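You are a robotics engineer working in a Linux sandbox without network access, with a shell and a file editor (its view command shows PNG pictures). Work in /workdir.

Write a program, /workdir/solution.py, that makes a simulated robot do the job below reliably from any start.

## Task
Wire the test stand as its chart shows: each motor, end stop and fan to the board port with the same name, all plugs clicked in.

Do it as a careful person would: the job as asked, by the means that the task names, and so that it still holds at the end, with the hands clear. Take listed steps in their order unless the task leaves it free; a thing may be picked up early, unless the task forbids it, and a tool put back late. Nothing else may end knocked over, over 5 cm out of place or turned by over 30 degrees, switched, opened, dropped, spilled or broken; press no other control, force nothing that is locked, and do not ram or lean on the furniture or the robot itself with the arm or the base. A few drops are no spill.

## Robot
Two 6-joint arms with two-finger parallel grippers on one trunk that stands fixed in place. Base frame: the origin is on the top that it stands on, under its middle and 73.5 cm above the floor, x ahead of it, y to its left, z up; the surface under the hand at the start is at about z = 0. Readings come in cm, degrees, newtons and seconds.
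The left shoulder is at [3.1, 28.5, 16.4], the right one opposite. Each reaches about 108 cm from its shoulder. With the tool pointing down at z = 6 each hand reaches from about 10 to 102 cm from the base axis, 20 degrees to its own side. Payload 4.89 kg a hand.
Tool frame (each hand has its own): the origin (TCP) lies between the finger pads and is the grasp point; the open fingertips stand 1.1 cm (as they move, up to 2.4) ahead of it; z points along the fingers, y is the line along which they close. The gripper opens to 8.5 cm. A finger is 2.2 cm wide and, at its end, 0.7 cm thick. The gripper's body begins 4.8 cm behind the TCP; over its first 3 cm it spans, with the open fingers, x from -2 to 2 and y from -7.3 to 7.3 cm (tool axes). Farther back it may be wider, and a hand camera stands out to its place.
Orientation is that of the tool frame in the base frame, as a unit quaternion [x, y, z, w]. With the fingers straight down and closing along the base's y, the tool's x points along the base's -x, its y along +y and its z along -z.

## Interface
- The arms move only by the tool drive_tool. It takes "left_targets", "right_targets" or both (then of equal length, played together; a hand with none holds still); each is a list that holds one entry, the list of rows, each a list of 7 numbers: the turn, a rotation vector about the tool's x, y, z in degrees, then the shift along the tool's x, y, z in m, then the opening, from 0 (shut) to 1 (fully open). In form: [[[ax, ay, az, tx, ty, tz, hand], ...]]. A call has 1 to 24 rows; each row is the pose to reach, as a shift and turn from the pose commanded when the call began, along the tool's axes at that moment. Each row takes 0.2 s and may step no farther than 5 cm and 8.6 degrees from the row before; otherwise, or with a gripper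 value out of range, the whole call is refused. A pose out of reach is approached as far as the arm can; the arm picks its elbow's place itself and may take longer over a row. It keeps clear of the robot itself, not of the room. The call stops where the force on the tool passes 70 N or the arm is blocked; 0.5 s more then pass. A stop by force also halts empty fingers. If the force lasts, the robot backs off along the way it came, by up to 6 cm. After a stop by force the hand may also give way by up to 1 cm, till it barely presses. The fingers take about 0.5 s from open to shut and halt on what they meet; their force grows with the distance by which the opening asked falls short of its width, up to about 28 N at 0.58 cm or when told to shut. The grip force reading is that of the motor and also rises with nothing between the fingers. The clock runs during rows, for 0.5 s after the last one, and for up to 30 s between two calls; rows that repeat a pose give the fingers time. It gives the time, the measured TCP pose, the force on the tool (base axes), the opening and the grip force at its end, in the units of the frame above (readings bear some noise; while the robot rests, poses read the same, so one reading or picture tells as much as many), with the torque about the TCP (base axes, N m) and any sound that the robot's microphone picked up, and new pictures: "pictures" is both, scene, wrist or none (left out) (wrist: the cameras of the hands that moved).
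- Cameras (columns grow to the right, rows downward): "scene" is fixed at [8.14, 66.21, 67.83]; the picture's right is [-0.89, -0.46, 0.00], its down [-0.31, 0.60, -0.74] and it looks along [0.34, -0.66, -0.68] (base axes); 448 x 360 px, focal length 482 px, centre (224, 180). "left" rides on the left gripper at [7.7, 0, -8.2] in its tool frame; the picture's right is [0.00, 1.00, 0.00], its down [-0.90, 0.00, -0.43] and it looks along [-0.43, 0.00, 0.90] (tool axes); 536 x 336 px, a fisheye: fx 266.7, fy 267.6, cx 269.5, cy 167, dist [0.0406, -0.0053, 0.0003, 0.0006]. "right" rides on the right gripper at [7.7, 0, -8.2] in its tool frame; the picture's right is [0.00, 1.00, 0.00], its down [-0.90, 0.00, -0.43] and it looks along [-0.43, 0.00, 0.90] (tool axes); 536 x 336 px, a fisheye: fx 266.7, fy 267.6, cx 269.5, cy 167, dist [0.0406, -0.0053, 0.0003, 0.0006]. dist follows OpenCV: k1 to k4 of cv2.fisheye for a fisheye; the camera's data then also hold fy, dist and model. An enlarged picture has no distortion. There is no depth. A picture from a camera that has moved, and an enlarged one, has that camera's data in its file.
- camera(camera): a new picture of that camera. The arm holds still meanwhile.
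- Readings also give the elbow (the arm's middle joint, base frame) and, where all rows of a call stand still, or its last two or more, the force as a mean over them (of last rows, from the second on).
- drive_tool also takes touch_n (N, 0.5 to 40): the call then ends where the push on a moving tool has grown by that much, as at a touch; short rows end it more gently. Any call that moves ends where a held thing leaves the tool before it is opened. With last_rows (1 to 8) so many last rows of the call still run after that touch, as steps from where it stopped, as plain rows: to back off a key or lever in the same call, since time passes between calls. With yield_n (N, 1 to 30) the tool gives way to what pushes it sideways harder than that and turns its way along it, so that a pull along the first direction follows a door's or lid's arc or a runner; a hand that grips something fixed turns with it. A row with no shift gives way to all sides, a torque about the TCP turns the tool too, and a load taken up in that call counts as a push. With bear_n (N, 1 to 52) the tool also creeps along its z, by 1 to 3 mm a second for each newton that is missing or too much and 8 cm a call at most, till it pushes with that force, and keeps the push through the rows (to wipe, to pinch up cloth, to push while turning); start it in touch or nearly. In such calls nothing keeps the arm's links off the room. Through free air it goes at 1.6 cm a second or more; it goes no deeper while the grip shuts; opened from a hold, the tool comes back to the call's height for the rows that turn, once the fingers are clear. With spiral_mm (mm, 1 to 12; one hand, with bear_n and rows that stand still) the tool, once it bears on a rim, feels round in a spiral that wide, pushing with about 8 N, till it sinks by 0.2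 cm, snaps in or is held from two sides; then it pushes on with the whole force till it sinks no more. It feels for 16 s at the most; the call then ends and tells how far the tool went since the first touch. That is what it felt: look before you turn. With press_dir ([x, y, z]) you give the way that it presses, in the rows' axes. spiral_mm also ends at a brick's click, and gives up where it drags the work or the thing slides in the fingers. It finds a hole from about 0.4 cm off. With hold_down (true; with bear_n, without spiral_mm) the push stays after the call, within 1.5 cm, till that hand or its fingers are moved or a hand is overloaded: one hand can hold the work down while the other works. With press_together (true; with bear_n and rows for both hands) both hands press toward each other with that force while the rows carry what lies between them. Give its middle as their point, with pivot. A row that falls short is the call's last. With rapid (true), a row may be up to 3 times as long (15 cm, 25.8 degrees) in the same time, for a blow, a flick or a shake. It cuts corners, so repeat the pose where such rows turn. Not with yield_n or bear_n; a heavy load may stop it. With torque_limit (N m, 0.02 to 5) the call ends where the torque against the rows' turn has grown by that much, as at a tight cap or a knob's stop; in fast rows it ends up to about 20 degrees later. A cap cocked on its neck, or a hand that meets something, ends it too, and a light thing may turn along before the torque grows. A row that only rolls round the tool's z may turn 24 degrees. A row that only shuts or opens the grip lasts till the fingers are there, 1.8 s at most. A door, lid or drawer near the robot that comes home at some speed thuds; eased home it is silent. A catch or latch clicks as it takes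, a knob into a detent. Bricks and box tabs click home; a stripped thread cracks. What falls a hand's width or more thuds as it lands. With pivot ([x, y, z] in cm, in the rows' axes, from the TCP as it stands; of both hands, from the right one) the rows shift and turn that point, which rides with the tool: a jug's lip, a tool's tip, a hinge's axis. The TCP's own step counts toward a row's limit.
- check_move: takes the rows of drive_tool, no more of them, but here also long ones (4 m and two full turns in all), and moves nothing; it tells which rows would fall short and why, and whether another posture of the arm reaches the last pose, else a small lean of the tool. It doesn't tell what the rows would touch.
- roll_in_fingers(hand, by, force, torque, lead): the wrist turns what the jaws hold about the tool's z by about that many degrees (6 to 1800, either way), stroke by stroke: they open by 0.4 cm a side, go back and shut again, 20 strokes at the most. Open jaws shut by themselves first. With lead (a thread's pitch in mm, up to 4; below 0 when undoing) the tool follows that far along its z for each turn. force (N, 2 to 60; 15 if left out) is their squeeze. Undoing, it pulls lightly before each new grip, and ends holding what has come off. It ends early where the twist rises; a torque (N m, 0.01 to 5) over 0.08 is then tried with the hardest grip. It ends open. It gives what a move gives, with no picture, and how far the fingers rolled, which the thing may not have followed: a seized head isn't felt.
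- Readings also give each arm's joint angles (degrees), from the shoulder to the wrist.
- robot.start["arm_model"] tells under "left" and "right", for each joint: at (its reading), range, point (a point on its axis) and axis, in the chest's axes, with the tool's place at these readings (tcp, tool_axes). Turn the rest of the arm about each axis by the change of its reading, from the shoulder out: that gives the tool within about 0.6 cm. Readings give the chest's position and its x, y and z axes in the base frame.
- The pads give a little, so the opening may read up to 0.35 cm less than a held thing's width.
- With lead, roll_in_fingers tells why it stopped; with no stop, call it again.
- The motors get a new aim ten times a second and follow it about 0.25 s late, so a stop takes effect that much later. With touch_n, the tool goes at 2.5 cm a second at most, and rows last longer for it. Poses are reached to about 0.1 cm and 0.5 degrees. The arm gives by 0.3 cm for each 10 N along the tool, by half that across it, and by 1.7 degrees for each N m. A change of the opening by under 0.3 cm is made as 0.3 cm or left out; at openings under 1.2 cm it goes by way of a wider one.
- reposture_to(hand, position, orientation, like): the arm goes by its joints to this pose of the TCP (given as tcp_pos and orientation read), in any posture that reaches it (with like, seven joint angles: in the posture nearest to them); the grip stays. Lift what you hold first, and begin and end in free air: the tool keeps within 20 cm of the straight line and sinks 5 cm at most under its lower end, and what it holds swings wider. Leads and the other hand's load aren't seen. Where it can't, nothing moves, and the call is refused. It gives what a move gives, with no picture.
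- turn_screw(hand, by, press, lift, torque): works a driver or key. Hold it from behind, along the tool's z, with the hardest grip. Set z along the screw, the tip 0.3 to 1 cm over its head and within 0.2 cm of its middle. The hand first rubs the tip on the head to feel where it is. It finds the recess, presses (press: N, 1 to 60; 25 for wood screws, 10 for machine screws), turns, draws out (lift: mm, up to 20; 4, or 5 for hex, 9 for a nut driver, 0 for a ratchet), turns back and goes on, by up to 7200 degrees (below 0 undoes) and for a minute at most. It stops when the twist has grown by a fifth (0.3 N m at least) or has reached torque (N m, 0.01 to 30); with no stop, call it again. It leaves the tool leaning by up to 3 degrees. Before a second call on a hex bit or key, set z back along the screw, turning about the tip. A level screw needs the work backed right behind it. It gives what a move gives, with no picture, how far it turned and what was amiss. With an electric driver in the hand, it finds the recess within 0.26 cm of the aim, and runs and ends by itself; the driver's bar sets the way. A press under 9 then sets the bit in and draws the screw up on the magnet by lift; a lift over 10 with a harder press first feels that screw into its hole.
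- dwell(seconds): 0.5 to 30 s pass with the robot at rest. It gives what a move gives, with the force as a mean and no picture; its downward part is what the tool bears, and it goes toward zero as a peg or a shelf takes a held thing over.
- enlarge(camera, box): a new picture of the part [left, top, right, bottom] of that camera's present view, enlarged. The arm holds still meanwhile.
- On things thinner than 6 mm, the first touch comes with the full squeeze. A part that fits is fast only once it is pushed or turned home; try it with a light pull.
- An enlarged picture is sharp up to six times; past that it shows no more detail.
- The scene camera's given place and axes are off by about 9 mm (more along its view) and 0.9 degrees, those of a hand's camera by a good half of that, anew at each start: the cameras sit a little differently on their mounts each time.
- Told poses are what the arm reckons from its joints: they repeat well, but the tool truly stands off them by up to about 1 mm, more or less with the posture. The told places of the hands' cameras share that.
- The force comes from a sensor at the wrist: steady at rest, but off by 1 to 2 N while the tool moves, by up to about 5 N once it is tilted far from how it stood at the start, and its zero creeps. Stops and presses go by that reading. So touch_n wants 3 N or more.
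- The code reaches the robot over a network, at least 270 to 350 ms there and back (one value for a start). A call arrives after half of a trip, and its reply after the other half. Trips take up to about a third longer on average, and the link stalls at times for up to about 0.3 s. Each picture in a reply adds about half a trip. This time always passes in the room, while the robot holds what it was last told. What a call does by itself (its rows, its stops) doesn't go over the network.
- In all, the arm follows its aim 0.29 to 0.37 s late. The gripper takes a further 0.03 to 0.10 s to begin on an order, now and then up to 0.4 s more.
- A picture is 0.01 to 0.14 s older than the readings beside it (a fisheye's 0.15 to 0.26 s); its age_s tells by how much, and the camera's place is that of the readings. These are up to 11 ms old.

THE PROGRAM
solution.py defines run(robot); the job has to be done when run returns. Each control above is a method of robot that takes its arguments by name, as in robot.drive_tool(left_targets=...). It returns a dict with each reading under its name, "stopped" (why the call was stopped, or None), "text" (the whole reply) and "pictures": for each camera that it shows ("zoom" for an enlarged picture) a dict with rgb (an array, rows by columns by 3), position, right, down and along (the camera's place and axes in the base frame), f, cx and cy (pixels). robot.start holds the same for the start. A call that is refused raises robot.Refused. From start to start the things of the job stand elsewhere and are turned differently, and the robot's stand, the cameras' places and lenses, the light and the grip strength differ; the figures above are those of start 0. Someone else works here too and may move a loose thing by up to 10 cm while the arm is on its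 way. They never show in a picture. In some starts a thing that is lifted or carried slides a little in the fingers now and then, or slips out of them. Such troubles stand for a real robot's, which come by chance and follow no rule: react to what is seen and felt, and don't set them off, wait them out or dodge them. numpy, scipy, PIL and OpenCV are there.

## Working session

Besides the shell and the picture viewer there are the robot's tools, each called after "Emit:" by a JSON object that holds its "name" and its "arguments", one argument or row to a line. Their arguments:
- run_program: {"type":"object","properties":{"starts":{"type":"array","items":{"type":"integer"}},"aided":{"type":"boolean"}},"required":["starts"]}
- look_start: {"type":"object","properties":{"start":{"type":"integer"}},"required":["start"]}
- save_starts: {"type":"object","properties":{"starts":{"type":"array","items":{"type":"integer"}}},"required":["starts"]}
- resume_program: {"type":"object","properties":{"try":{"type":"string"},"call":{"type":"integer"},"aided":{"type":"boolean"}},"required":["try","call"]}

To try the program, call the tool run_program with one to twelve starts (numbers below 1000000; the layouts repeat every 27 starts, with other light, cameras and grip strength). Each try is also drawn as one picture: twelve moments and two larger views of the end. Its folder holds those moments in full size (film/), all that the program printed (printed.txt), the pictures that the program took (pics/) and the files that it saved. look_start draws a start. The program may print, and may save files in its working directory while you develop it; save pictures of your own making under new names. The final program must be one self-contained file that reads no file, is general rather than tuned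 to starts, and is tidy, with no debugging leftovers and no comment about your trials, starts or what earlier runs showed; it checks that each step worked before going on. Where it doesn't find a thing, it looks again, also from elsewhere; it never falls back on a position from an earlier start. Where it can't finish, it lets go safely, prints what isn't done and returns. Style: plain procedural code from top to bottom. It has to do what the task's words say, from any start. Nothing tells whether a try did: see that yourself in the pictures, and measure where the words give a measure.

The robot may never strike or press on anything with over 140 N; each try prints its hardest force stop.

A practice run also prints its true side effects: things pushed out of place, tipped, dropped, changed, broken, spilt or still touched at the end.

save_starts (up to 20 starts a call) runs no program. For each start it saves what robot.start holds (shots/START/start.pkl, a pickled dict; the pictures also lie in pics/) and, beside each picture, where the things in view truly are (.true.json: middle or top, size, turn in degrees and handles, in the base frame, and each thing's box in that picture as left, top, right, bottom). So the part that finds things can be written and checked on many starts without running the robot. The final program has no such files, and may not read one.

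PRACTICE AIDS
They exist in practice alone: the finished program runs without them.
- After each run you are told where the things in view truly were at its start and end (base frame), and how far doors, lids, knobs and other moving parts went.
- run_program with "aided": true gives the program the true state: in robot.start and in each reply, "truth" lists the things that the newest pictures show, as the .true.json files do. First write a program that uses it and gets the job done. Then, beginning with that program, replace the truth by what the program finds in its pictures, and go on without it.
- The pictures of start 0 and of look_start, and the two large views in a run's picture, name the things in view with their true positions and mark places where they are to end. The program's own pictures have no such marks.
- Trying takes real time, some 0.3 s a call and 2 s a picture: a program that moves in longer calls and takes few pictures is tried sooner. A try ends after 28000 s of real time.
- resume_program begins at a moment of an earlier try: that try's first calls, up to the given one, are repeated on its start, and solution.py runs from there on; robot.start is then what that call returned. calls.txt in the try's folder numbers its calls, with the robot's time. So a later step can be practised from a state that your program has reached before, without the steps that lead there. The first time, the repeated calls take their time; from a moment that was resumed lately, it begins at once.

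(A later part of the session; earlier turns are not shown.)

```bash
cd /workdir; cat dev/p1.py
```

```text
"""Wires the test stand: every lead from its bracket to the board port of the same name.

Lengths are in cm. The stand's frame has x into its face, y to the left and its origin on
the top, under the middle of the face. A plug's frame has its origin in the middle of the
body and x towards the nose.
"""
import itertools

import cv2
import numpy as np
from scipy import ndimage
from scipy.spatial import ConvexHull, cKDTree
from scipy.spatial.transform import Rotation

SIDE = {"left": 1, "right": -1}

# The chart, and the ports from left to right.
CHART = {"HEAD FAN": "red", "X STOP": "yellow", "X": "black", "Y": "black",
         "Z": "black", "E": "black", "Y STOP": "yellow", "PART FAN": "red"}
BOARD_Y = [11.2, 8.0, 4.8, 1.6, -1.6, -4.8, -8.0, -11.2]
BRACKET_Y = [30.4, 25.8, 21.2, 16.4, -16.4, -21.2, -25.8, -30.4]
PORTS = list(zip(BOARD_Y + BRACKET_Y, 2 * list(CHART.values())))
MATE = dict(zip(BOARD_Y + BRACKET_Y, BRACKET_Y + BOARD_Y))
PORT_Z = 3.0
RIM_WIDTH = {"red": 0.83, "yellow": 1.07, "black": 1.31}
RIM_HEIGHT = 0.71
LABEL_WIDTH, LABEL_HEIGHT, LABEL_Z = 2.72, 1.63, 5.1

# The leads.
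COLOURS = ("black", "red", "yellow")
BODY = np.array([1.0, 0.7, 0.6])
NOSE_WIDTH = {"red": 0.68, "yellow": 0.92, "black": 1.16}
NOSE_HEIGHT = 0.56
NOSE_END = 1.8
COLLAR_END = -1.4
CORD_RADIUS = 0.18
CORD_LENGTH = 32.0
BOW_DEPTH = 14.5

# The order of the jobs on one side, by their board ports, and where each one's lead is best laid out.
BERTHS = {1.6: (-9, 7), 8.0: (-9, 22), 4.8: (-9, 31), 11.2: (-22, 14)}

# The hands.
FULL_OPENING = 8.5
FINGERTIP = 2.35
FINGER_WIDTH, FINGER_THICKNESS = 2.2, 0.7
CAMERA_PLACE = np.array([7.7, 0.0, -8.2])
CAMERA_AXIS = np.array([-0.429, 0.0, 0.903])
LEAN = 14.0
STAND_OFF = 1.3
STIFFNESS = 28.0
UP = np.array([0.0, 0.0, 1.0])


# ---------------------------------------------------------------- geometry

def turn(axis, degrees):
    return Rotation.from_euler(axis, degrees, degrees=True).as_matrix()


def spin(vector):
    return Rotation.from_rotvec(vector).as_matrix()


def unit(v):
    return v / (np.linalg.norm(v, axis=-1, keepdims=True) + 1e-12)


def ramp(v, low, high):
    return np.clip((v - low) / (high - low), 0.0, 1.0)


def wrap(degrees):
    return (degrees + 180.0) % 360.0 - 180.0


def heading(axes):
    return float(np.degrees(np.arctan2(axes[1, 0], axes[0, 0])))


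def tool_axes(yaw=0.0, lean=0.0, roll=0.0):
    """Fingers down, then rolled, leant back from the heading and turned to it."""
    return turn("z", yaw) @ turn("x", roll) @ turn("y", 180.0 - lean)


def grid_search(score, centre, spans, steps):
    """The best point of a grid round the centre, and its score."""
    ticks = [c + step * np.arange(-round(span / step), round(span / step) + 1) for c, span, step in zip(centre, spans, steps)]
    points = np.stack(np.meshgrid(*ticks), -1).reshape(-1, len(centre))
    scores = np.concatenate([score(part) for part in np.array_split(points, len(points) // 4000 + 1)])
    return points[scores.argmax()], scores.max()


def robust_fit(residuals, start, spread, noise, centre=None):
    """One linearised fit that discounts outliers, with a normal prior of the given spread."""
    centre = start if centre is None else centre
    first = residuals(start)
    slopes = np.array([(residuals(start + 1e-3 * s * e) - first) / 1e-3
                       for s, e in zip(spread, np.eye(len(start)))]).T
    step = np.zeros(len(start))
    for width in (20, 10, 5, 3, 2, 2, 2, 2):
        weight = 1 / (noise ** 2 + ((first + slopes @ step) / width) ** 2)
        normal = slopes.T @ (slopes * weight[:, None]) + np.eye(len(start))
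        step = -np.linalg.solve(normal, slopes.T @ (weight * first) + (start - centre) / spread)
    return start + step * spread


# ---------------------------------------------------------------- cameras

def camera(picture):
    """A picture with its camera, in the base frame as the robot tells it."""
    u, _, v = np.linalg.svd(np.array([picture["right"], picture["down"], picture["along"]]).T)
    return {"rgb": picture["rgb"], "place": np.array(picture["position"], float), "axes": u @ v,
            "focal": np.array([picture["f"], picture.get("fy", picture["f"])]),
            "centre": np.array([picture["cx"], picture["cy"]]) - 0.5,
            "dist": picture.get("dist") if picture.get("model") == "fisheye" else None}


def remount(cam, error):
    """The camera shifted and turned along its own axes."""
    return dict(cam, place=cam["place"] + cam["axes"] @ error[:3], axes=cam["axes"] @ spin(error[3:]))


def seen_from(cam, origin, axes):
    """The camera in another frame."""
    return dict(cam, place=(cam["place"] - origin) @ axes, axes=axes.T @ cam["axes"])


def project(cam, points):
    q = (points - cam["place"]) @ cam["axes"]
    if cam["dist"] is None:
        flat = q[..., :2] / np.maximum(q[..., 2:], 1e-3)
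    else:
        angle = np.arctan2(np.linalg.norm(q[..., :2], axis=-1, keepdims=True), q[..., 2:])
        flat = unit(q[..., :2]) * angle * np.polyval([*cam["dist"][::-1], 1.0], angle ** 2)
    return cam["centre"] + cam["focal"] * flat


def in_picture(cam, pixels, margin=1):
    size = np.array(cam["rgb"].shape[1::-1])
    return ((pixels >= margin) & (pixels <= size - 1 - margin)).all(-1)


def sample(image, pixels):
    """Values of an image at an array of (column, row)."""
    count = pixels.size // 2
    rows = np.resize(pixels.astype(np.float32), (count // 1000 + 1, 1000, 2))
    values = cv2.remap(image, rows, None, cv2.INTER_LINEAR, borderMode=cv2.BORDER_REPLICATE)
    return values.reshape(-1, *image.shape[2:])[:count].reshape(pixels.shape[:-1] + image.shape[2:])


def brightness(cam):
    grey = cv2.cvtColor(cam["rgb"].astype(np.float32), cv2.COLOR_RGB2GRAY)
    return cv2.GaussianBlur(grey, (0, 0), 0.7)


def find_edges(cam, image, points, along, outward, reach, least, ridge=0.0):
    """Looks across a model's edges for a fall in the image, or for a light line of half width `ridge`.

    Gives the pixels found, the directions searched and which of them are sound.
    """
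    pixels = project(cam, points)
    tangent = unit(project(cam, points + 0.01 * along) - pixels)
    normal = tangent[:, ::-1] * [-1, 1]
    normal *= np.sign(((project(cam, points + 0.01 * outward) - pixels) * normal).sum(1, keepdims=True))
    gap = int(round(2 * ridge)) if ridge else 2
    offsets = np.arange(-int(2 * reach) - gap, int(2 * reach) + gap + 1) / 2
    line = pixels[:, None] + offsets[:, None] * normal[:, None]
    profile = np.mean([sample(image, line + k * tangent[:, None]) for k in range(-2, 3)], 0)
    inner, outer = profile[:, :-2 * gap], profile[:, 2 * gap:]
    score = profile[:, gap:-gap] - np.maximum(inner, outer) if ridge else inner - outer
    offsets = offsets[gap:-gap]
    best = (score * np.exp(-0.5 * (offsets / reach) ** 2)).argmax(1).clip(1, len(offsets) - 2)
    before, peak, after = (score[np.arange(len(best)), best + k] for k in (-1, 0, 1))
    shift = offsets[best] + (0.25 * (after - before) / np.maximum(2 * peak - before - after, 1e-6)).clip(-1, 1)
    sound = (peak > least) & (abs(shift) < reach - 0.5) & in_picture(cam, line).all(1)
    return pixels + shift[:, None] * normal, normal, sound


# ---------------------------------------------------------------- the stand

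def face_outlines(rectangles, count):
    """Points on the sides of rectangles (y, z, width, height) in the face, with their directions."""
    points, along, outward = [], [], []
    for (y, z, width, height), sign, t in itertools.product(rectangles, (1, -1), np.linspace(-0.75, 0.75, count)):
        points += [[0, y + sign * width / 2, z + t * height / 2], [0, y + t * width / 2, z + sign * height / 2]]
        along += [[0, 0, 1], [0, 1, 0]]
        outward += [[0, sign, 0], [0, 0, sign]]
    return np.array(points, float), np.array(along, float), np.array(outward, float)


def label_outlines(ys, count=7):
    return face_outlines([(y, LABEL_Z, LABEL_WIDTH, LABEL_HEIGHT) for y in ys], count)


def locate_stand(cams):
    """Rough (x, y, z, yaw) of the stand from its orange brackets and green board, or None."""
    brackets = np.array([[0, y + d, 3.0] for y in BRACKET_Y for d in (-1.5, 1.5)]
                        + [[x, y + d, 6.3] for y in BRACKET_Y[2:6] for d in (-1.5, 0, 1.5) for x in (0.5, 1.7)])
    beside = np.array([[0.5, y, z] for y in (-33.6, -13.2, 13.2, 33.6) for z in (3.0, 6.3)]
                      + [[x, y, z] for y in BRACKET_Y[2:6] for x, z in ((-0.6, 0.3), (3.0, 7.0))])
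    board = np.array([[x, y, 6.5] for x in (1.0, 4.5) for y in np.arange(-11, 12, 2)])
    marks = []
    for cam in cams:
        r, g, b = cv2.GaussianBlur(cam["rgb"].astype(np.float32) + 4, (0, 0), 1).transpose(2, 0, 1)
        marks.append((ramp(r / g, 1.6, 2.4) * ramp(g / b, 1.1, 1.5), ramp(g / r, 1.05, 1.4)))

    def score(poses):
        total = 0
        for points, mark, weight in ((brackets, 0, 1.0), (beside, 0, -0.8), (board, 1, 0.4)):
            world = poses[:, None, :3] + points @ turn("z", poses[:, 3:]).transpose(0, 2, 1)
            total += weight * np.mean([sample(m[mark], project(cam, world)) for cam, m in zip(cams, marks)], (0, 2))
        return total

    stand, _ = grid_search(score, [45, 0, 0, 0], [14, 24, 0, 12], [0.5, 0.8, 1, 2])
    stand, quality = grid_search(score, stand, [1.5, 1.5, 0, 3], [0.15, 0.15, 1, 0.5])
    return stand if quality > 0.5 else None


def label_offset(cam, image):
    """By how much the labels in a picture stand off their expected places."""
    points, _, outward = label_outlines(BOARD_Y + BRACKET_Y, 2)
    shown = in_picture(cam, project(cam, points), 20)
    points, outward = points[shown], outward[shown]
    ways = np.array([unit(points.mean(0) - cam["place"]), [0, 1, 0], UP])

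    def score(steps):
        inner, outer = (sample(image, project(cam, (steps @ ways)[:, None] + points + d * outward)) for d in (-0.14, 0.14))
        return np.clip(inner - outer, -0.3, 0.3).mean(1)

    return grid_search(score, [0, 0, 0], [2.4, 3.0, 3.0], [0.4, 0.15, 0.15])[0] @ ways


def calibrate(cams, stand):
    """Fits the stand's pose and the camera's mounting error to the labels in several pictures.

    Gives both, with the share of the labels' edges that agree.
    """
    points, along, outward = label_outlines(BOARD_Y + BRACKET_Y)
    images = [np.log(brightness(cam) + 10) for cam in cams]
    spread = np.array([2, 2, 0.03, 3] + 3 * [0.5] + 3 * [0.01] + len(cams) * (3 * [0.004] + 3 * [0.0001]))
    x = centre = np.r_[stand, np.zeros(len(spread) - 4)]

    def views(x):
        return [seen_from(remount(cam, x[4:10] + x[10 + 6 * i:16 + 6 * i]), x[:3], turn("z", x[3]))
                for i, cam in enumerate(cams)]

    def residuals(x):
        return np.concatenate([((project(cam, points[sound]) - pixels[sound]) * normal[sound]).sum(1)
                               for cam, (pixels, normal, sound) in zip(views(x), found)])

    for reach in (6, 5, 3, 3):
        found = [find_edges(cam, image, points + (label_offset(cam, image) if reach == 6 else 0), along, outward, reach, 0.08)
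                 for cam, image in zip(views(x), images)]
        x = robust_fit(residuals, x, spread, 0.5, centre)
    shown = sum(in_picture(cam, project(cam, points), 5).sum() for cam in views(x))
    return x[:4], x[4:10], (abs(residuals(x)) < 1).sum() / max(shown, 1)
```

```bash
cd /workdir; cat dev/p2.py dev/p2b.py
```

```text
# ---------------------------------------------------------------- the top and what lies on it

def colour_maps(rgb, bare):
    """How black, red, yellow, white and unlike the top each pixel is; `bare` marks where the top may show."""
    logs = np.log(cv2.GaussianBlur(rgb.astype(np.float32), (0, 0), 0.7) + 6)
    tones = np.dstack([logs[..., :2].mean(2), logs[..., 0] - logs[..., 1], logs[..., 1] - logs[..., 2]])
    top = np.median(tones[bare | ~bare.any()], 0)
    for size, darker in ((8, 0.9), (3.5, 0.45), (1.6, 0.3)):
        off = tones - top
        weight = (bare & (off[..., 0] > -darker) & (abs(off[..., 1:]) < 0.2).all(2)).astype(np.float32)
        small = cv2.resize(np.dstack([off * weight[..., None], weight]), None, fx=0.125, fy=0.125, interpolation=cv2.INTER_AREA)
        small = cv2.GaussianBlur(small, (0, 0), size)
        top = top + cv2.resize(small[..., :3] / (small[..., 3:] + 0.02), tones.shape[1::-1])
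    light, red, yellow = (tones - top).transpose(2, 0, 1)
    maps = {"red": ramp(red, 0.15, 0.75),
            "yellow": ramp(yellow, 0.15, 0.7) * ramp(red, 0.45, 0.2),
            "black": ramp(light + 0.5 * np.minimum(red + yellow, 0), -0.45, -1.1) * ramp(light, -0.15, -0.4)
            * ramp(red, 0.35, 0.1) * ramp(yellow, 0.3, 0.1),
            "white": ramp(yellow + red, -0.08, -0.35) * ramp(light, -0.55, -0.2)}
    maps["thing"] = np.max(list(maps.values()), 0)
    return maps


def overhead(cams, low, high, pixel, hidden=lambda ground: False):
    """Pictures from one place, joined into a view straight down on the top between two corners."""
    place = cams[0]["place"]
    xs, ys = (np.arange(a, b, pixel) for a, b in zip(low, high))
    ground = np.stack(np.meshgrid(xs, ys, [0.0], indexing="ij"), -1)[:, :, 0]
    maps, unseen = {}, np.ones(ground.shape[:2], bool)
    for cam in cams:
        pixels = project(cam, ground)
        shown = in_picture(cam, pixels, 3) & np.logical_not(hidden(ground))
        shown[:4] = False
        rgb = sample(cv2.GaussianBlur(cam["rgb"].astype(np.float32), (0, 0), 0.5), pixels)
        for name, values in colour_maps(rgb, shown & (ground[..., 0] < -1)).items():
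            maps[name] = np.where(shown & unseen, values, maps.get(name, 0))
        unseen &= ~shown
    maps = {name: cv2.GaussianBlur(values.astype(np.float32), (0, 0), 0.07 / pixel)
            for name, values in dict(maps, unseen=unseen).items()}
    return {"maps": maps, "ground": ground, "pixel": pixel, "place": place, "dist": None,
            "axes": np.array([[0, 1, 0], [1, 0, 0], [0, 0, -1.0]]),
            "focal": place[2] / pixel, "centre": (place[1::-1] - [ys[0], xs[0]]) / pixel}


def shows(view, name, points):
    return sample(view["maps"][name], project(view, points))


def lattice(xs, ys, zs):
    """Points indexed by height first."""
    return np.array([[[x, y, z] for x in xs for y in ys] for z in zs], float)


def placed(poses, points):
    """Points of a plug that lies flat at each (x, y, yaw)."""
    poses = np.atleast_2d(poses)
    origins = np.c_[poses[:, :2], np.full(len(poses), BODY[2])]
    turned = np.einsum("nij,...j->n...i", turn("z", poses[:, 2:]), points)
    return turned + origins.reshape(-1, *[1] * (points.ndim - 1), 3)


def plug_score(view, colour, poses):
    """How well a plug fits at each (x, y, yaw); about 1 at best."""
    half, length, tall = NOSE_WIDTH[colour] / 2, np.linspace(-0.8, 0.8, 5), (-0.45, 0.45)
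    terms = ((colour, 0.40, lattice(length, (-0.55, 0, 0.55), tall)),
             (colour, 0.10, lattice((-0.88, 0.88), (-0.45, 0, 0.45), tall)),
             (colour, -0.30, lattice(length, (-0.87, 0.87), tall)),
             (colour, -0.08, lattice((-1.2,), (-0.6, 0.6), tall)),
             (colour, -0.10, lattice((1.15,), (-0.2, 0, 0.2), (0.3, 0.55))),
             ("black", 0.10, lattice((-1.22,), (-0.25, 0, 0.25), (0.2,))),
             ("white", 0.30, lattice((1.2, 1.42, 1.65), (-0.18, 0, 0.18), (0.25,))),
             ("white", 0.10, lattice((1.2, 1.42, 1.65), (0.12 - half, half - 0.12), (0.25,))),
             ("white", -0.10, lattice((1.25, 1.6), (-half - 0.17, half + 0.17), (-0.2, 0.25))),
             ("white", -0.10, lattice((0.8, 2.0), (-0.2, 0, 0.2), (-0.2, 0.4))))
    return sum(weight * shows(view, name, placed(poses, points)).min(1).mean(1) for name, weight, points in terms)


def fit_plug(view, colour, pose, reach):
    def score(poses):
        return plug_score(view, colour, poses)

    pose, _ = grid_search(score, pose, [reach, reach, 20], [0.1, 0.1, 5])
    pose, quality = grid_search(score, pose, [0.09, 0.09, 6], [0.03, 0.03, 1.5])
    return np.array([*pose[:2], wrap(pose[2])]), quality


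def find_plugs(view, colour):
    """Poses of the loose plugs of a colour."""
    every = max(int(0.25 / view["pixel"]), 1)
    spots = view["ground"][::every, ::every] + BODY[2] * UP
    body, around, nose = (sample(cv2.GaussianBlur(view["maps"][name], (0, 0), size / view["pixel"]), project(view, spots))
                          for name, size in ((colour, 0.4), (colour, 1.5), ("white", 0.2)))
    spots = spots[(body > 0.5) & (around < 0.65) & (ndimage.maximum_filter(nose, 17) > 0.2) & (spots[..., 0] < -0.9)]
    poses = np.array([[*spot[:2], yaw] for spot in spots for yaw in range(-180, 180, 15)]).reshape(-1, 3)
    scores = plug_score(view, colour, poses) if len(poses) else np.zeros(0)
    plugs = []
    while len(poses) and scores.max() > 0.35:
        pose, quality = fit_plug(view, colour, poses[scores.argmax()], 0.3)
        if quality > 0.45 and all(np.linalg.norm(pose[:2] - other[:2]) > 1.25 for other in plugs):
            plugs.append(pose)
        scores[np.linalg.norm(poses[:, :2] - poses[scores.argmax(), :2], axis=1) < 0.9] = 0
    return plugs


def cord_start(view, pose, height=BODY[2]):
    """Where a plug's cord appears to begin on the top, and the plug's heading there."""
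    ends = placed(pose, np.array([[COLLAR_END, 0, height - BODY[2]], [0, 0, height - BODY[2]]]))[0] - view["place"]
    start, middle = view["place"] + ends * (CORD_RADIUS - view["place"][2]) / ends[:, 2:]
    return np.array([*start[:2], np.arctan2(*(middle - start)[1::-1])])


def trace_cord(view, colour, start, ends):
    """Follows a cord for its length. Gives (cost, path) to each of the ends, and last to anywhere."""
    step, bends = 0.5, np.radians([0, -5, 5, -11, 11, -19, 19, -32, 32])
    maps = view["maps"]
    credit = np.max([0.8 * ramp(maps[colour], 0.05, 0.4) + 0.2 * maps[colour], 0.55 * maps["unseen"], 0.6 * maps["thing"]], 0)
    paths = np.array([[[*start[:2], CORD_RADIUS]]] * len(bends))
    angles, costs = start[2] + np.pi + bends, bends ** 2
    best = [(np.inf, None)] * (len(ends) + 1)
    for count in range(1, int((CORD_LENGTH + 4) / step)):
        parent = np.repeat(np.arange(len(paths)), len(bends))
        angles = (angles[:, None] + bends).ravel()
        points = paths[parent, -1] + step * np.c_[np.cos(angles), np.sin(angles), 0 * angles]
        gain = sample(credit, project(view, points)) * (points[:, 0] < 0.5)
        costs = (costs[:, None] + 2.5 * bends ** 2).ravel() + 1 - gain
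        order = np.argsort(costs)
        coarse = np.where(gain > 0.62, 1.0, 2.5)[:, None]
        cells = (np.round(np.c_[points[:, :2] / 0.2, angles / 0.12] / coarse) * coarse)[order] @ [1e8, 1e4, 1]
        keep = order[np.sort(np.unique(cells, return_index=True)[1])[:900]]
        paths, angles, costs = np.concatenate([paths[parent[keep]], points[keep, None]], 1), angles[keep], costs[keep]
        misfit = 0.4 * (count * step - CORD_LENGTH) ** 2
        for k, end in enumerate(ends):
            total = costs + misfit + 6 * ((paths[:, -1, :2] - end[:2]) ** 2).sum(1) + 12 * (1 - np.cos(angles - end[2]))
            if total.min() < best[k][0]:
                best[k] = (total.min(), paths[total.argmin()])
        if count == int(CORD_LENGTH / step):
            best[-1] = (costs[0], paths[0])
    return best


def bow(port):
    """The curve in which a lead lies between a port and its mate."""
    angles = np.linspace(0, np.pi, 65)
    ys = (port + MATE[port]) / 2 + (port - MATE[port]) / 2 * np.cos(angles)
    return np.c_[-1.5 - (BOW_DEPTH - 1.5) * np.sin(angles), ys, np.full(len(ys), CORD_RADIUS)]


def cord_end(path):
    """The pose of a plug that would sit at the start of a cord's path."""
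    way = unit(path[0, :2] - path[3, :2])
    return np.array([*(path[0, :2] - COLLAR_END * way), np.degrees(np.arctan2(way[1], way[0]))])


def is_loose(lead):
    return all(end["port"] is None for end in lead["ends"])


def find_leads(view, plugged):
    """The leads in view, each with its colour, the path of its cord, and its two ends in the path's order.

    An end has the port that it is in, or the pose of its loose plug, and whether that was seen or only guessed.
    """
    leads = []
    for colour in COLOURS:
        ports = [y for y, kind in PORTS if kind == colour and y in plugged]
        loose = [pose for pose in find_plugs(view, colour)
                 if all(pose[0] < -3 or abs(pose[1] - cord_start(view, (-1, y, 0), PORT_Z)[1]) > 1.0 for y in ports)]
        ends = [{"port": y, "pose": None, "seen": True} for y in ports] + [{"port": None, "pose": pose, "seen": True} for pose in loose]
        starts = [cord_start(view, (-BODY[0], y, 0), PORT_Z) for y in ports] + [cord_start(view, pose) for pose in loose]
        traces = [trace_cord(view, colour, start, starts) for start in starts]
        free, pairs = set(range(len(ends))), []
        for i, j in itertools.permutations(free, 2):
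            first, second = (MATE.get(ends[k]["port"]) for k in (i, j))
            if first in plugged and first == ends[j]["port"]:
                pairs.append((traces[i][j][0] - 1e6, i, j))
            elif first not in plugged and second not in plugged and None in (first, second):
                pairs.append((traces[i][j][0], i, j))
        for cost, i, j in sorted(pairs):
            if cost < 30 and {i, j} <= free:
                free -= {i, j}
                path = traces[i][j][1] if traces[i][j][0] < 40 else bow(ends[i]["port"])
                leads.append({"colour": colour, "path": path, "ends": (ends[i], ends[j])})
        for i in sorted(free, key=lambda i: (ends[i]["port"] is None, traces[i][-1][0])):
            cost, path = traces[i][-1]
            shared = [(cKDTree(lead["path"]).query(path)[0] < 0.5).mean() for lead in leads if lead["colour"] == colour]
            if ends[i]["port"] is None and (cost > 35 or sum(shared) > 0.5):
                continue
            leads.append({"colour": colour, "path": path, "ends": (ends[i], {"port": None, "pose": cord_end(path[::-1]), "seen": False})})
    return [lead for lead in leads if not is_loose(lead) or (shows(view, lead["colour"], lead["path"]) > 0.2).mean() > 0.35]


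# ---------------------------------------------------------------- the plug in the hand

def edge_maps(cam):
    """How strongly each pixel is a level edge, an upright edge, and the far edge of something white."""
    logs = np.log(cv2.GaussianBlur(cam["rgb"].astype(np.float32), (0, 0), 1.2) + 12)
    down = cv2.GaussianBlur(cv2.Sobel(logs, cv2.CV_32F, 0, 1) / 8, (0, 1), 4)
    right = cv2.GaussianBlur(cv2.Sobel(logs, cv2.CV_32F, 1, 0) / 8, (1, 0), 0, sigmaY=3)
    return [s / (s + 0.03) for s in (np.linalg.norm(down, axis=2), np.linalg.norm(right, axis=2), np.maximum(-down[..., 2], 0))]


def held_score(cam, maps, colour, poses):
    """How well the edges of a plug, seen from behind and above, fit at each (x, y, z, pitch)."""
    level, upright, white = maps
    half, pitches = NOSE_WIDTH[colour] / 2, turn("y", poses[:, 3:]).transpose(0, 2, 1)

    def pixels(xs, ys, zs):
        return project(cam, poses[:, None, :3] + lattice(xs, ys, zs).reshape(-1, 3) @ pitches)

    front, tip = pixels([0.965], (-0.55, -0.25, 0, 0.25, 0.55), [0.6]), pixels([NOSE_END], (0.12 - half, 0, half - 0.12), [0.28])
    body = ((level, 1.0, pixels([-0.935], (-0.56, -0.5, 0.5, 0.56), [-0.6])),
            (level, 0.8, pixels([-0.99], (-0.5, -0.25, 0, 0.25, 0.5), [0.6])),
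            (level, 1.2, front),
            (level, 0.5, pixels([COLLAR_END], (-0.27, 0.27), [-0.4])),
            (level, 0.5, pixels([-1.0], (-0.2, 0, 0.2), [0.49])),
            (upright, 0.6, pixels([-1.25], (-0.4, 0.4), (-0.15, 0, 0.15))),
            (upright, 0.8, pixels((-0.7, -0.3, 0.1, 0.5), (-0.7, 0.7), [0.55])))
    nose = ((white, 1.0, tip), (upright, 0.6, pixels((1.55, 1.7), (-half, half), [0.28])))
    body, nose = (sum(weight * sample(image, points).mean(1) for image, weight, points in terms) for terms in (body, nose))
    shown = ramp(tip[..., 1].mean(1) - front[..., 1].mean(1), 2, 6)
    return (body + shown * nose + (1 - shown) * 0.17 * body) / 7


def fit_held(cam, colour, centre):
    """The (x, y, z, pitch) of the plug between the fingers, and how well it fits.

    The picture tells little along the line of sight, so the plug's x is kept near the one given.
    """
    maps = edge_maps(cam)
    ways = np.array([[0, 0, 1, 0], [0, 1, 0, 0], [0, 0, 0, 1], [*unit(centre - cam["place"]), 0]])

    def score(steps):
        offsets = steps @ ways
        return held_score(cam, maps, colour, offsets + [*centre, 0]) - 0.015 * np.log1p((offsets / [0.1, 0.4, 0.5, 20]) ** 2).sum(1)

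    step, _ = grid_search(score, [0, 0, 6, 0], [1.1, 0.36, 30, 0], [0.035, 0.03, 2, 1])
    step, _ = grid_search(score, step, [0.06, 0.03, 4, 0.6], [0.02, 0.015, 1, 0.075])
    pose = step @ ways + [*centre, 0]
    return pose, held_score(cam, maps, colour, pose[None])[0]


def fit_port(cam, colour, port):
    """The middle of a port's light rim, and how well it shows."""
    blue = np.log(cv2.GaussianBlur(cam["rgb"][..., 2].astype(np.float32), (0, 0), 1.0) + 12)
    points, _, outward = face_outlines([(port, PORT_Z, RIM_WIDTH[colour], RIM_HEIGHT)], 7)

    def score(steps):
        rim, inner, outer = (sample(blue, project(cam, steps[:, None] + points + d * outward)) for d in (0, -0.08, 0.08))
        return np.tanh(np.maximum(rim - np.maximum(inner, outer), 0) / 0.4).mean(1)

    step, _ = grid_search(score, [0, 0, 0], [0, 0.5, 0.5], [1, 0.02, 0.02])
    step, quality = grid_search(score, step, [0, 0.02, 0.02], [1, 0.005, 0.005])
    return step + [0, port, PORT_Z], quality
```

```bash
cd /workdir; cat dev/p3.py dev/dbg.py
```

```text
# ---------------------------------------------------------------- the hands

def new_hand(robot, name):
    hand = {"robot": robot, "name": name, "side": SIDE[name], "reading": robot.start,
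            "origin": np.zeros(3), "axes": np.eye(3), "mount": np.zeros(6), "opening": FULL_OPENING,
            "parked": False, "measured": False, "sounds": ""}
    hand["aim"] = tool_pose(hand)
    hand["camera"] = seen_from(camera(robot.start["pictures"][name]), *hand["aim"])
    return hand


def read(hand, name):
    return hand["reading"][f"{hand['name']}_{name}"]


def tool_pose(hand):
    """Place and axes of the tool in the stand's frame."""
    axes = Rotation.from_quat(read(hand, "orientation")).as_matrix()
    return (read(hand, "tcp_pos") - hand["origin"]) @ hand["axes"], hand["axes"].T @ axes


def force(hand):
    return read(hand, "ft_force") @ hand["axes"]


def heard(hand, sound):
    """Whether a sound has come since it was last asked for."""
    sounds, hand["sounds"] = hand["sounds"], hand["sounds"].replace(sound, "")
    return sound in sounds


def in_base_frame(hand, points):
    return hand["origin"][:2] + points[..., :2] @ hand["axes"][:2, :2].T


def set_frame(hand, stand):
    hand["origin"], hand["axes"] = stand[:3], turn("z", stand[3])
    hand["aim"] = tool_pose(hand)


def move(hand, *stops, opening=None, pace=4.5, **options):
    """Drives the tool through (place, axes) stops, `pace` cm to a row. False if it was stopped or fell short."""
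    hand["opening"] = hand["opening"] if opening is None else opening
    poses = [hand["aim"]]
    for place, axes in stops:
        start, start_axes = poses[-1]
        swing = Rotation.from_matrix(start_axes.T @ axes).as_rotvec()
        count = int(max(np.linalg.norm(place - start) / pace, np.degrees(np.linalg.norm(swing)) / min(8, 3 * pace))) + 1
        poses += [(start + t * (place - start), start_axes @ spin(t * swing)) for t in np.arange(1, count + 1) / count]
    poses = poses[1:] + poses[-1:]
    while poses:
        start, start_axes = hand["aim"]
        swings = Rotation.from_matrix([start_axes.T @ axes for _, axes in poses[:24]]).as_rotvec(degrees=True)
        count = int(np.argmax(np.r_[np.linalg.norm(swings, axis=1) > 90, True]))
        rows = [[*swing, *((place - start) @ start_axes / 100), hand["opening"] / FULL_OPENING]
                for swing, (place, _) in zip(swings[:count], poses)]
        hand["reading"] = hand["robot"].drive_tool(**{hand["name"] + "_targets": [np.array(rows).tolist()]}, **options)
        hand["sounds"] += hand["reading"].get("heard", "")
        hand["aim"], poses = poses[count - 1], poses[count:]
        short = np.linalg.norm(tool_pose(hand)[0] - hand["aim"][0]) - np.linalg.norm(force(hand)) / 15
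        if hand["reading"]["stopped"] or short > (3.0 if poses else 0.6):
            hand["aim"] = tool_pose(hand)
            return False
    return True


def shift(hand, step, **options):
    place, axes = hand["aim"]
    return move(hand, (place + step, axes), **options)


def trim(hand, place, axes):
    """Takes out what is left between a pose in free air and the one measured."""
    for _ in range(3):
        now, now_axes = hand["aim"] = tool_pose(hand)
        if np.linalg.norm(now - place) < 0.035 and abs(now_axes - axes).max() < 0.008:
            break
        move(hand, (place, axes), pace=1.0)
    hand["aim"] = place, axes


def viewpoint(point, distance, axes):
    """The tool's pose from which its camera looks at a point."""
    return point - axes @ (CAMERA_PLACE + distance * CAMERA_AXIS), axes


def enlarged(hand, column, row, size):
    box = [int(v) for v in (column - size / 2, row - size / 2, column + size / 2, row + size / 2)]
    return camera(hand["robot"].enlarge(camera=hand["name"], box=box)["pictures"]["zoom"])


def look(hand, column, row, size):
    """An enlarged picture, with the calibrated camera in the stand's frame."""
    return seen_from(remount(enlarged(hand, column, row, size), hand["mount"]), hand["origin"], hand["axes"])


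def look_at(hand, point, size):
    place, axes = tool_pose(hand)
    column, row = project(hand["camera"], (point - place) @ axes)
    height, width = hand["camera"]["rgb"].shape[:2]
    return look(hand, np.clip(column, size / 2, width - size / 2), np.clip(row, size / 2, height - size / 2), size)


def rise(hand, height):
    place, axes = hand["aim"]
    return np.array([*place[:2], max(place[2], height)]), axes


def turning(hand, pose):
    """Stops on the way to a pose, so that the wrist doesn't turn through its far side."""
    start, end = (wrap(heading(axes) + 180) for _, axes in (hand["aim"], pose))
    halfway = (rise(hand, 14)[0] + pose[0]) / 2, tool_axes((start + end) / 2)
    return [halfway, pose] if abs(end - start) > 150 else [pose]


def swung(hand, degrees):
    """A high pose with the arm swung outwards about its base."""
    side = hand["side"]
    base = np.array([*hand["robot"].start["arm_model"][hand["name"]]["point"][0][:2], 45.0])
    place = base + turn("z", side * degrees) @ [36, -13 * side, 0]
    return (place - hand["origin"]) @ hand["axes"], hand["axes"].T @ tool_axes(side * degrees)


def park(hand):
    if not hand["parked"]:
        move(hand, rise(hand, 30), *[swung(hand, degrees) for degrees in range(0, 161, 20)], opening=FULL_OPENING)
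        hand["parked"] = True


def unpark(hand):
    if hand["parked"]:
        move(hand, *[swung(hand, degrees) for degrees in range(140, -1, -20)])
        hand["parked"] = False


def in_reach(hand, *stops):
    start, start_axes = hand["aim"]
    rows = [[*Rotation.from_matrix(start_axes.T @ axes).as_rotvec(degrees=True), *((place - start) @ start_axes / 100), 0.3]
            for place, axes in stops]
    return "every row is in reach" in hand["robot"].check_move(**{hand["name"] + "_targets": [np.array(rows).tolist()]})["text"]


# ---------------------------------------------------------------- getting to know the stand

def find_stand(hand):
    """Rough pose of the stand in the base frame, or None."""
    for x, lean in ((35, -5), (31, 5), (40, -5)):
        cams = []
        for y in (14, -14):
            move(hand, rise(hand, 38), (np.array([x, y * hand["side"], 38.0]), tool_axes(0, lean)))
            cams.append(camera(hand["robot"].camera(camera=hand["name"])["pictures"][hand["name"]]))
        stand = locate_stand(cams)
        if stand is not None:
            return stand
    return None


def measure_stand(hand, stand):
    """Looks at the labels from several sides to learn where the stand and the hand's camera truly are.

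    Gives the best pose of the stand that is known.
    """
    side = -hand["side"]
    set_frame(hand, stand)
    for further in (0, 3, -2):
        cams = []
        for y, yaw, lean, roll in ((14, 0, 30, 0), (8, -40, 22, 0), (16, 0, 2, -24), (23, 40, 22, 0), (14, 10, 12, 20)):
            move(hand, viewpoint(np.array([0, y * side, 4.0]), 24 + further, tool_axes(yaw * side, lean, roll * side)))
            cams.append(enlarged(hand, 269, 130, 200))
        for further_off in (0, 0.8, -0.8):
            found, mount, agreeing = calibrate(cams, stand + [further_off, 0, 0, 0])
            if agreeing > 0.8:
                hand["mount"], hand["measured"] = mount, True
                set_frame(hand, found)
                return found
    return stand


# ================= DEBUG
import pickle, time, traceback
np.set_printoptions(suppress=True, precision=2, linewidth=200)
COUNT = [0]
LOG = open('log.txt', 'w')
import builtins
def print(*a, **k): builtins.print(*a, file=LOG, flush=True, **k)
def keep(cam, name, **more):
    COUNT[0] += 1
    pickle.dump(dict(more, cam=cam), open(f'{COUNT[0]:03d}_{name}.pkl', 'wb'))
    cv2.imwrite(f'{COUNT[0]:03d}_{name}.jpg', cam['rgb'][:, :, ::-1])
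def picture_of(cams, view):
    im = np.zeros(view['ground'].shape, np.uint8)
    for cam in cams[::-1]:
        px = project(cam, view['ground']); m = in_picture(cam, px)
        im[m] = sample(cam['rgb'], px)[m]
    return im[:, :, ::-1].copy()
def draw_plug(im, view, p, c=(0, 255, 0)):
    cv2.polylines(im, [project(view, placed(p, np.array([[-1, -.7, .6], [1, -.7, .6], [1.9, 0, .3], [1, .7, .6], [-1, .7, .6]]))[0]).round().astype(np.int32)], True, c)
_overhead = overhead
def overhead(cams, low, high, pixel, *hidden):
    view = _overhead(cams, low, high, pixel, *hidden); view['dbg'] = (cams, low, high, pixel)
    return view
LAST = {}
def I(v): return str(np.round(v).astype(int)).replace('[ ', '[').replace('  ', ' ').replace('  ', ' ')
def px(p): return tuple(project(LAST['view'], np.array([*p[:2], 0.2])).round().astype(int).tolist())
def redraw(): cv2.imwrite(LAST['name'], LAST['im'])
_survey = survey
def survey(hand, plugged, *a, **k):
    view, leads = _survey(hand, plugged, *a, **k)
    COUNT[0] += 1
    im = picture_of(view['dbg'][0], view)
    for l in leads:
        for p in project(view, l['path'])[::2]: cv2.circle(im, tuple(p.round().astype(int)), 1, (255, 255, 0), -1)
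        for e in l['ends']:
            if e['port'] is None: draw_plug(im, view, e['pose'], (0, 255, 0) if e['seen'] else (255, 0, 255))
    LAST.update(view=view, im=im, name=f'{COUNT[0]:03d}_survey.jpg'); redraw()
    pickle.dump({'args': view['dbg'], 'plugged': set(plugged), 'origin': hand['origin'], 'axes': hand['axes'], 'name': hand['name']}, open(f'{COUNT[0]:03d}_survey.pkl', 'wb'))
    print(f'#{COUNT[0]} t={hand["reading"]["clock"]:.0f}', ' | '.join(f"{l['colour'][0]} " + ' '.join(I(e['pose']) + '?' * (not e['seen']) if e['port'] is None else str(e['port']) for e in l['ends']) for l in leads if l['path'][:, 1].mean() * hand['side'] < 6 and any(e['port'] is None for e in l['ends'])))
    return view, leads
_look_closely = look_closely
def look_closely(hand, colour, *pose):
    r = _look_closely(hand, colour, *pose)
    if r is not None:
        COUNT[0] += 1
        im = picture_of(r[0]['dbg'][0], r[0]); [draw_plug(im, r[0], p) for p in r[1:]]
        cv2.imwrite(f'{COUNT[0]:03d}_close.jpg', im)
        pickle.dump({'args': r[0]['dbg'], 'colour': colour, 'pose': pose}, open(f'{COUNT[0]:03d}_close.pkl', 'wb'))
    else: print('   gone')
    return r
_calibrate = calibrate
def calibrate(cams, stand):
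    r = _calibrate(cams, stand); print('calibrate', stand, r[0], r[1][:3], np.degrees(r[1][3:]), round(r[2], 2)); return r
_move = move
PUSH = []
def move(hand, *a, **k):
    r = _move(hand, *a, **k)
    if not r: print('   stop:', str(hand['reading']['stopped'])[:90], tool_pose(hand)[0], force(hand), read(hand, 'gripper_width'))
    if hand['reading'].get('heard') and not PUSH: print('   heard', hand['reading']['heard'])
    if PUSH: PUSH.append(f"{nose_depth(hand, PUSH[0]):.2f}:{-force(hand)[0]:.0f}" + ('!' + hand['reading']['heard'] if hand['reading'].get('heard') else ''))
    return r
_push_on = push_on
def push_on(hand, grip, *a):
    PUSH.append(grip); r = _push_on(hand, grip, *a); print('   push', r, *PUSH[1:], force(hand)); PUSH.clear(); return r
_pinch = pinch
def pinch(hand, *a):
    w = _pinch(hand, *a); print('   pinch', w, f'z{tool_pose(hand)[0][2]:.2f}'); return w
_fit_held = fit_held
def fit_held(cam, colour, centre):
    r = _fit_held(cam, colour, centre)
    keep(cam, 'hand', colour=colour, centre=centre, fit=r)
    print(f'   held {COUNT[0]}', ','.join(f'{v:.2f}' for v in r[0][:3] - centre), f'p{r[0][3]:.0f} q{r[1]:.2f}'); return r
_fit_port = fit_port
def fit_port(cam, colour, port):
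    r = _fit_port(cam, colour, port); print('   port', ','.join(f'{v:.2f}' for v in r[0][1:] - [port, 3]), f'q{r[1]:.2f}'); return r
_press_home = press_home
def press_home(hand, port):
    r = _press_home(hand, port); print('   PRESS', port, r); return r
_roll_over = roll_over
def roll_over(hand, grip, pose, way):
    r = _roll_over(hand, grip, pose, way); print('   ROLL', way, r); return r
_plug_in = plug_in
def plug_in(hand, view, end, port, route, *a):
    pts = [px(end['pose'])] + [px(p) for p in route] + [px((-2, port))]
    cv2.polylines(LAST['im'], [np.array(pts)], False, (255, 255, 255), 1); redraw()
    print('  PLUG', end['colour'], I(end['pose']), port); r = _plug_in(hand, view, end, port, route, *a)
    if not r: print('   FAILED')
    return r
_drag = drag
def drag(hand, plan, *a):
    start, end = plan['poses']
    cv2.arrowedLine(LAST['im'], px(start[0]), px(end[0]), (255, 0, 0), 2, tipLength=0.1); redraw()
    print('  DRAG', I([*start[0][:2], wrap(heading(start[1]) + 180)]), I([*end[0][:2], wrap(heading(end[1]) + 180)])); r = _drag(hand, plan, *a)
    if not r: print('   FAILED')
    return r
_carry = carry
def carry(hand, plan):
    k = np.linalg.norm(plan['poses'] - plan['goal'], axis=1).argmin()
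    cv2.polylines(LAST['im'], [np.array([px(p) for p in plan['points'][k]])], False, (255, 0, 0), 2)
    cv2.arrowedLine(LAST['im'], px(plan['poses'][0]), px(plan['goal']), (255, 0, 0), 1, tipLength=0.1); redraw()
    print('  CARRY', plan['lead']['colour'][0], I(plan['poses'][0]), I(plan['goal'])); r = _carry(hand, plan)
    if not r: print('   FAILED')
    return r
_plan_drag = plan_drag
def plan_drag(hand, view, end, *a):
    r = _plan_drag(hand, view, end, *a); print('   plan', end['colour'][0], I(end['pose']), None if r is None else f"c{r['cost']:.0f}k{r['k']}"); return r
_next_plug = next_plug
def next_plug(hand, ends, job, *a):
    r = _next_plug(hand, ends, job, *a); print('   job', job, f"{r[2]:.1f}:{I(r[0]['pose'])}>{r[1]}"); return r
_run = run
def run(robot):
    try: _run(robot)
    except Exception: print(traceback.format_exc()); raise
```

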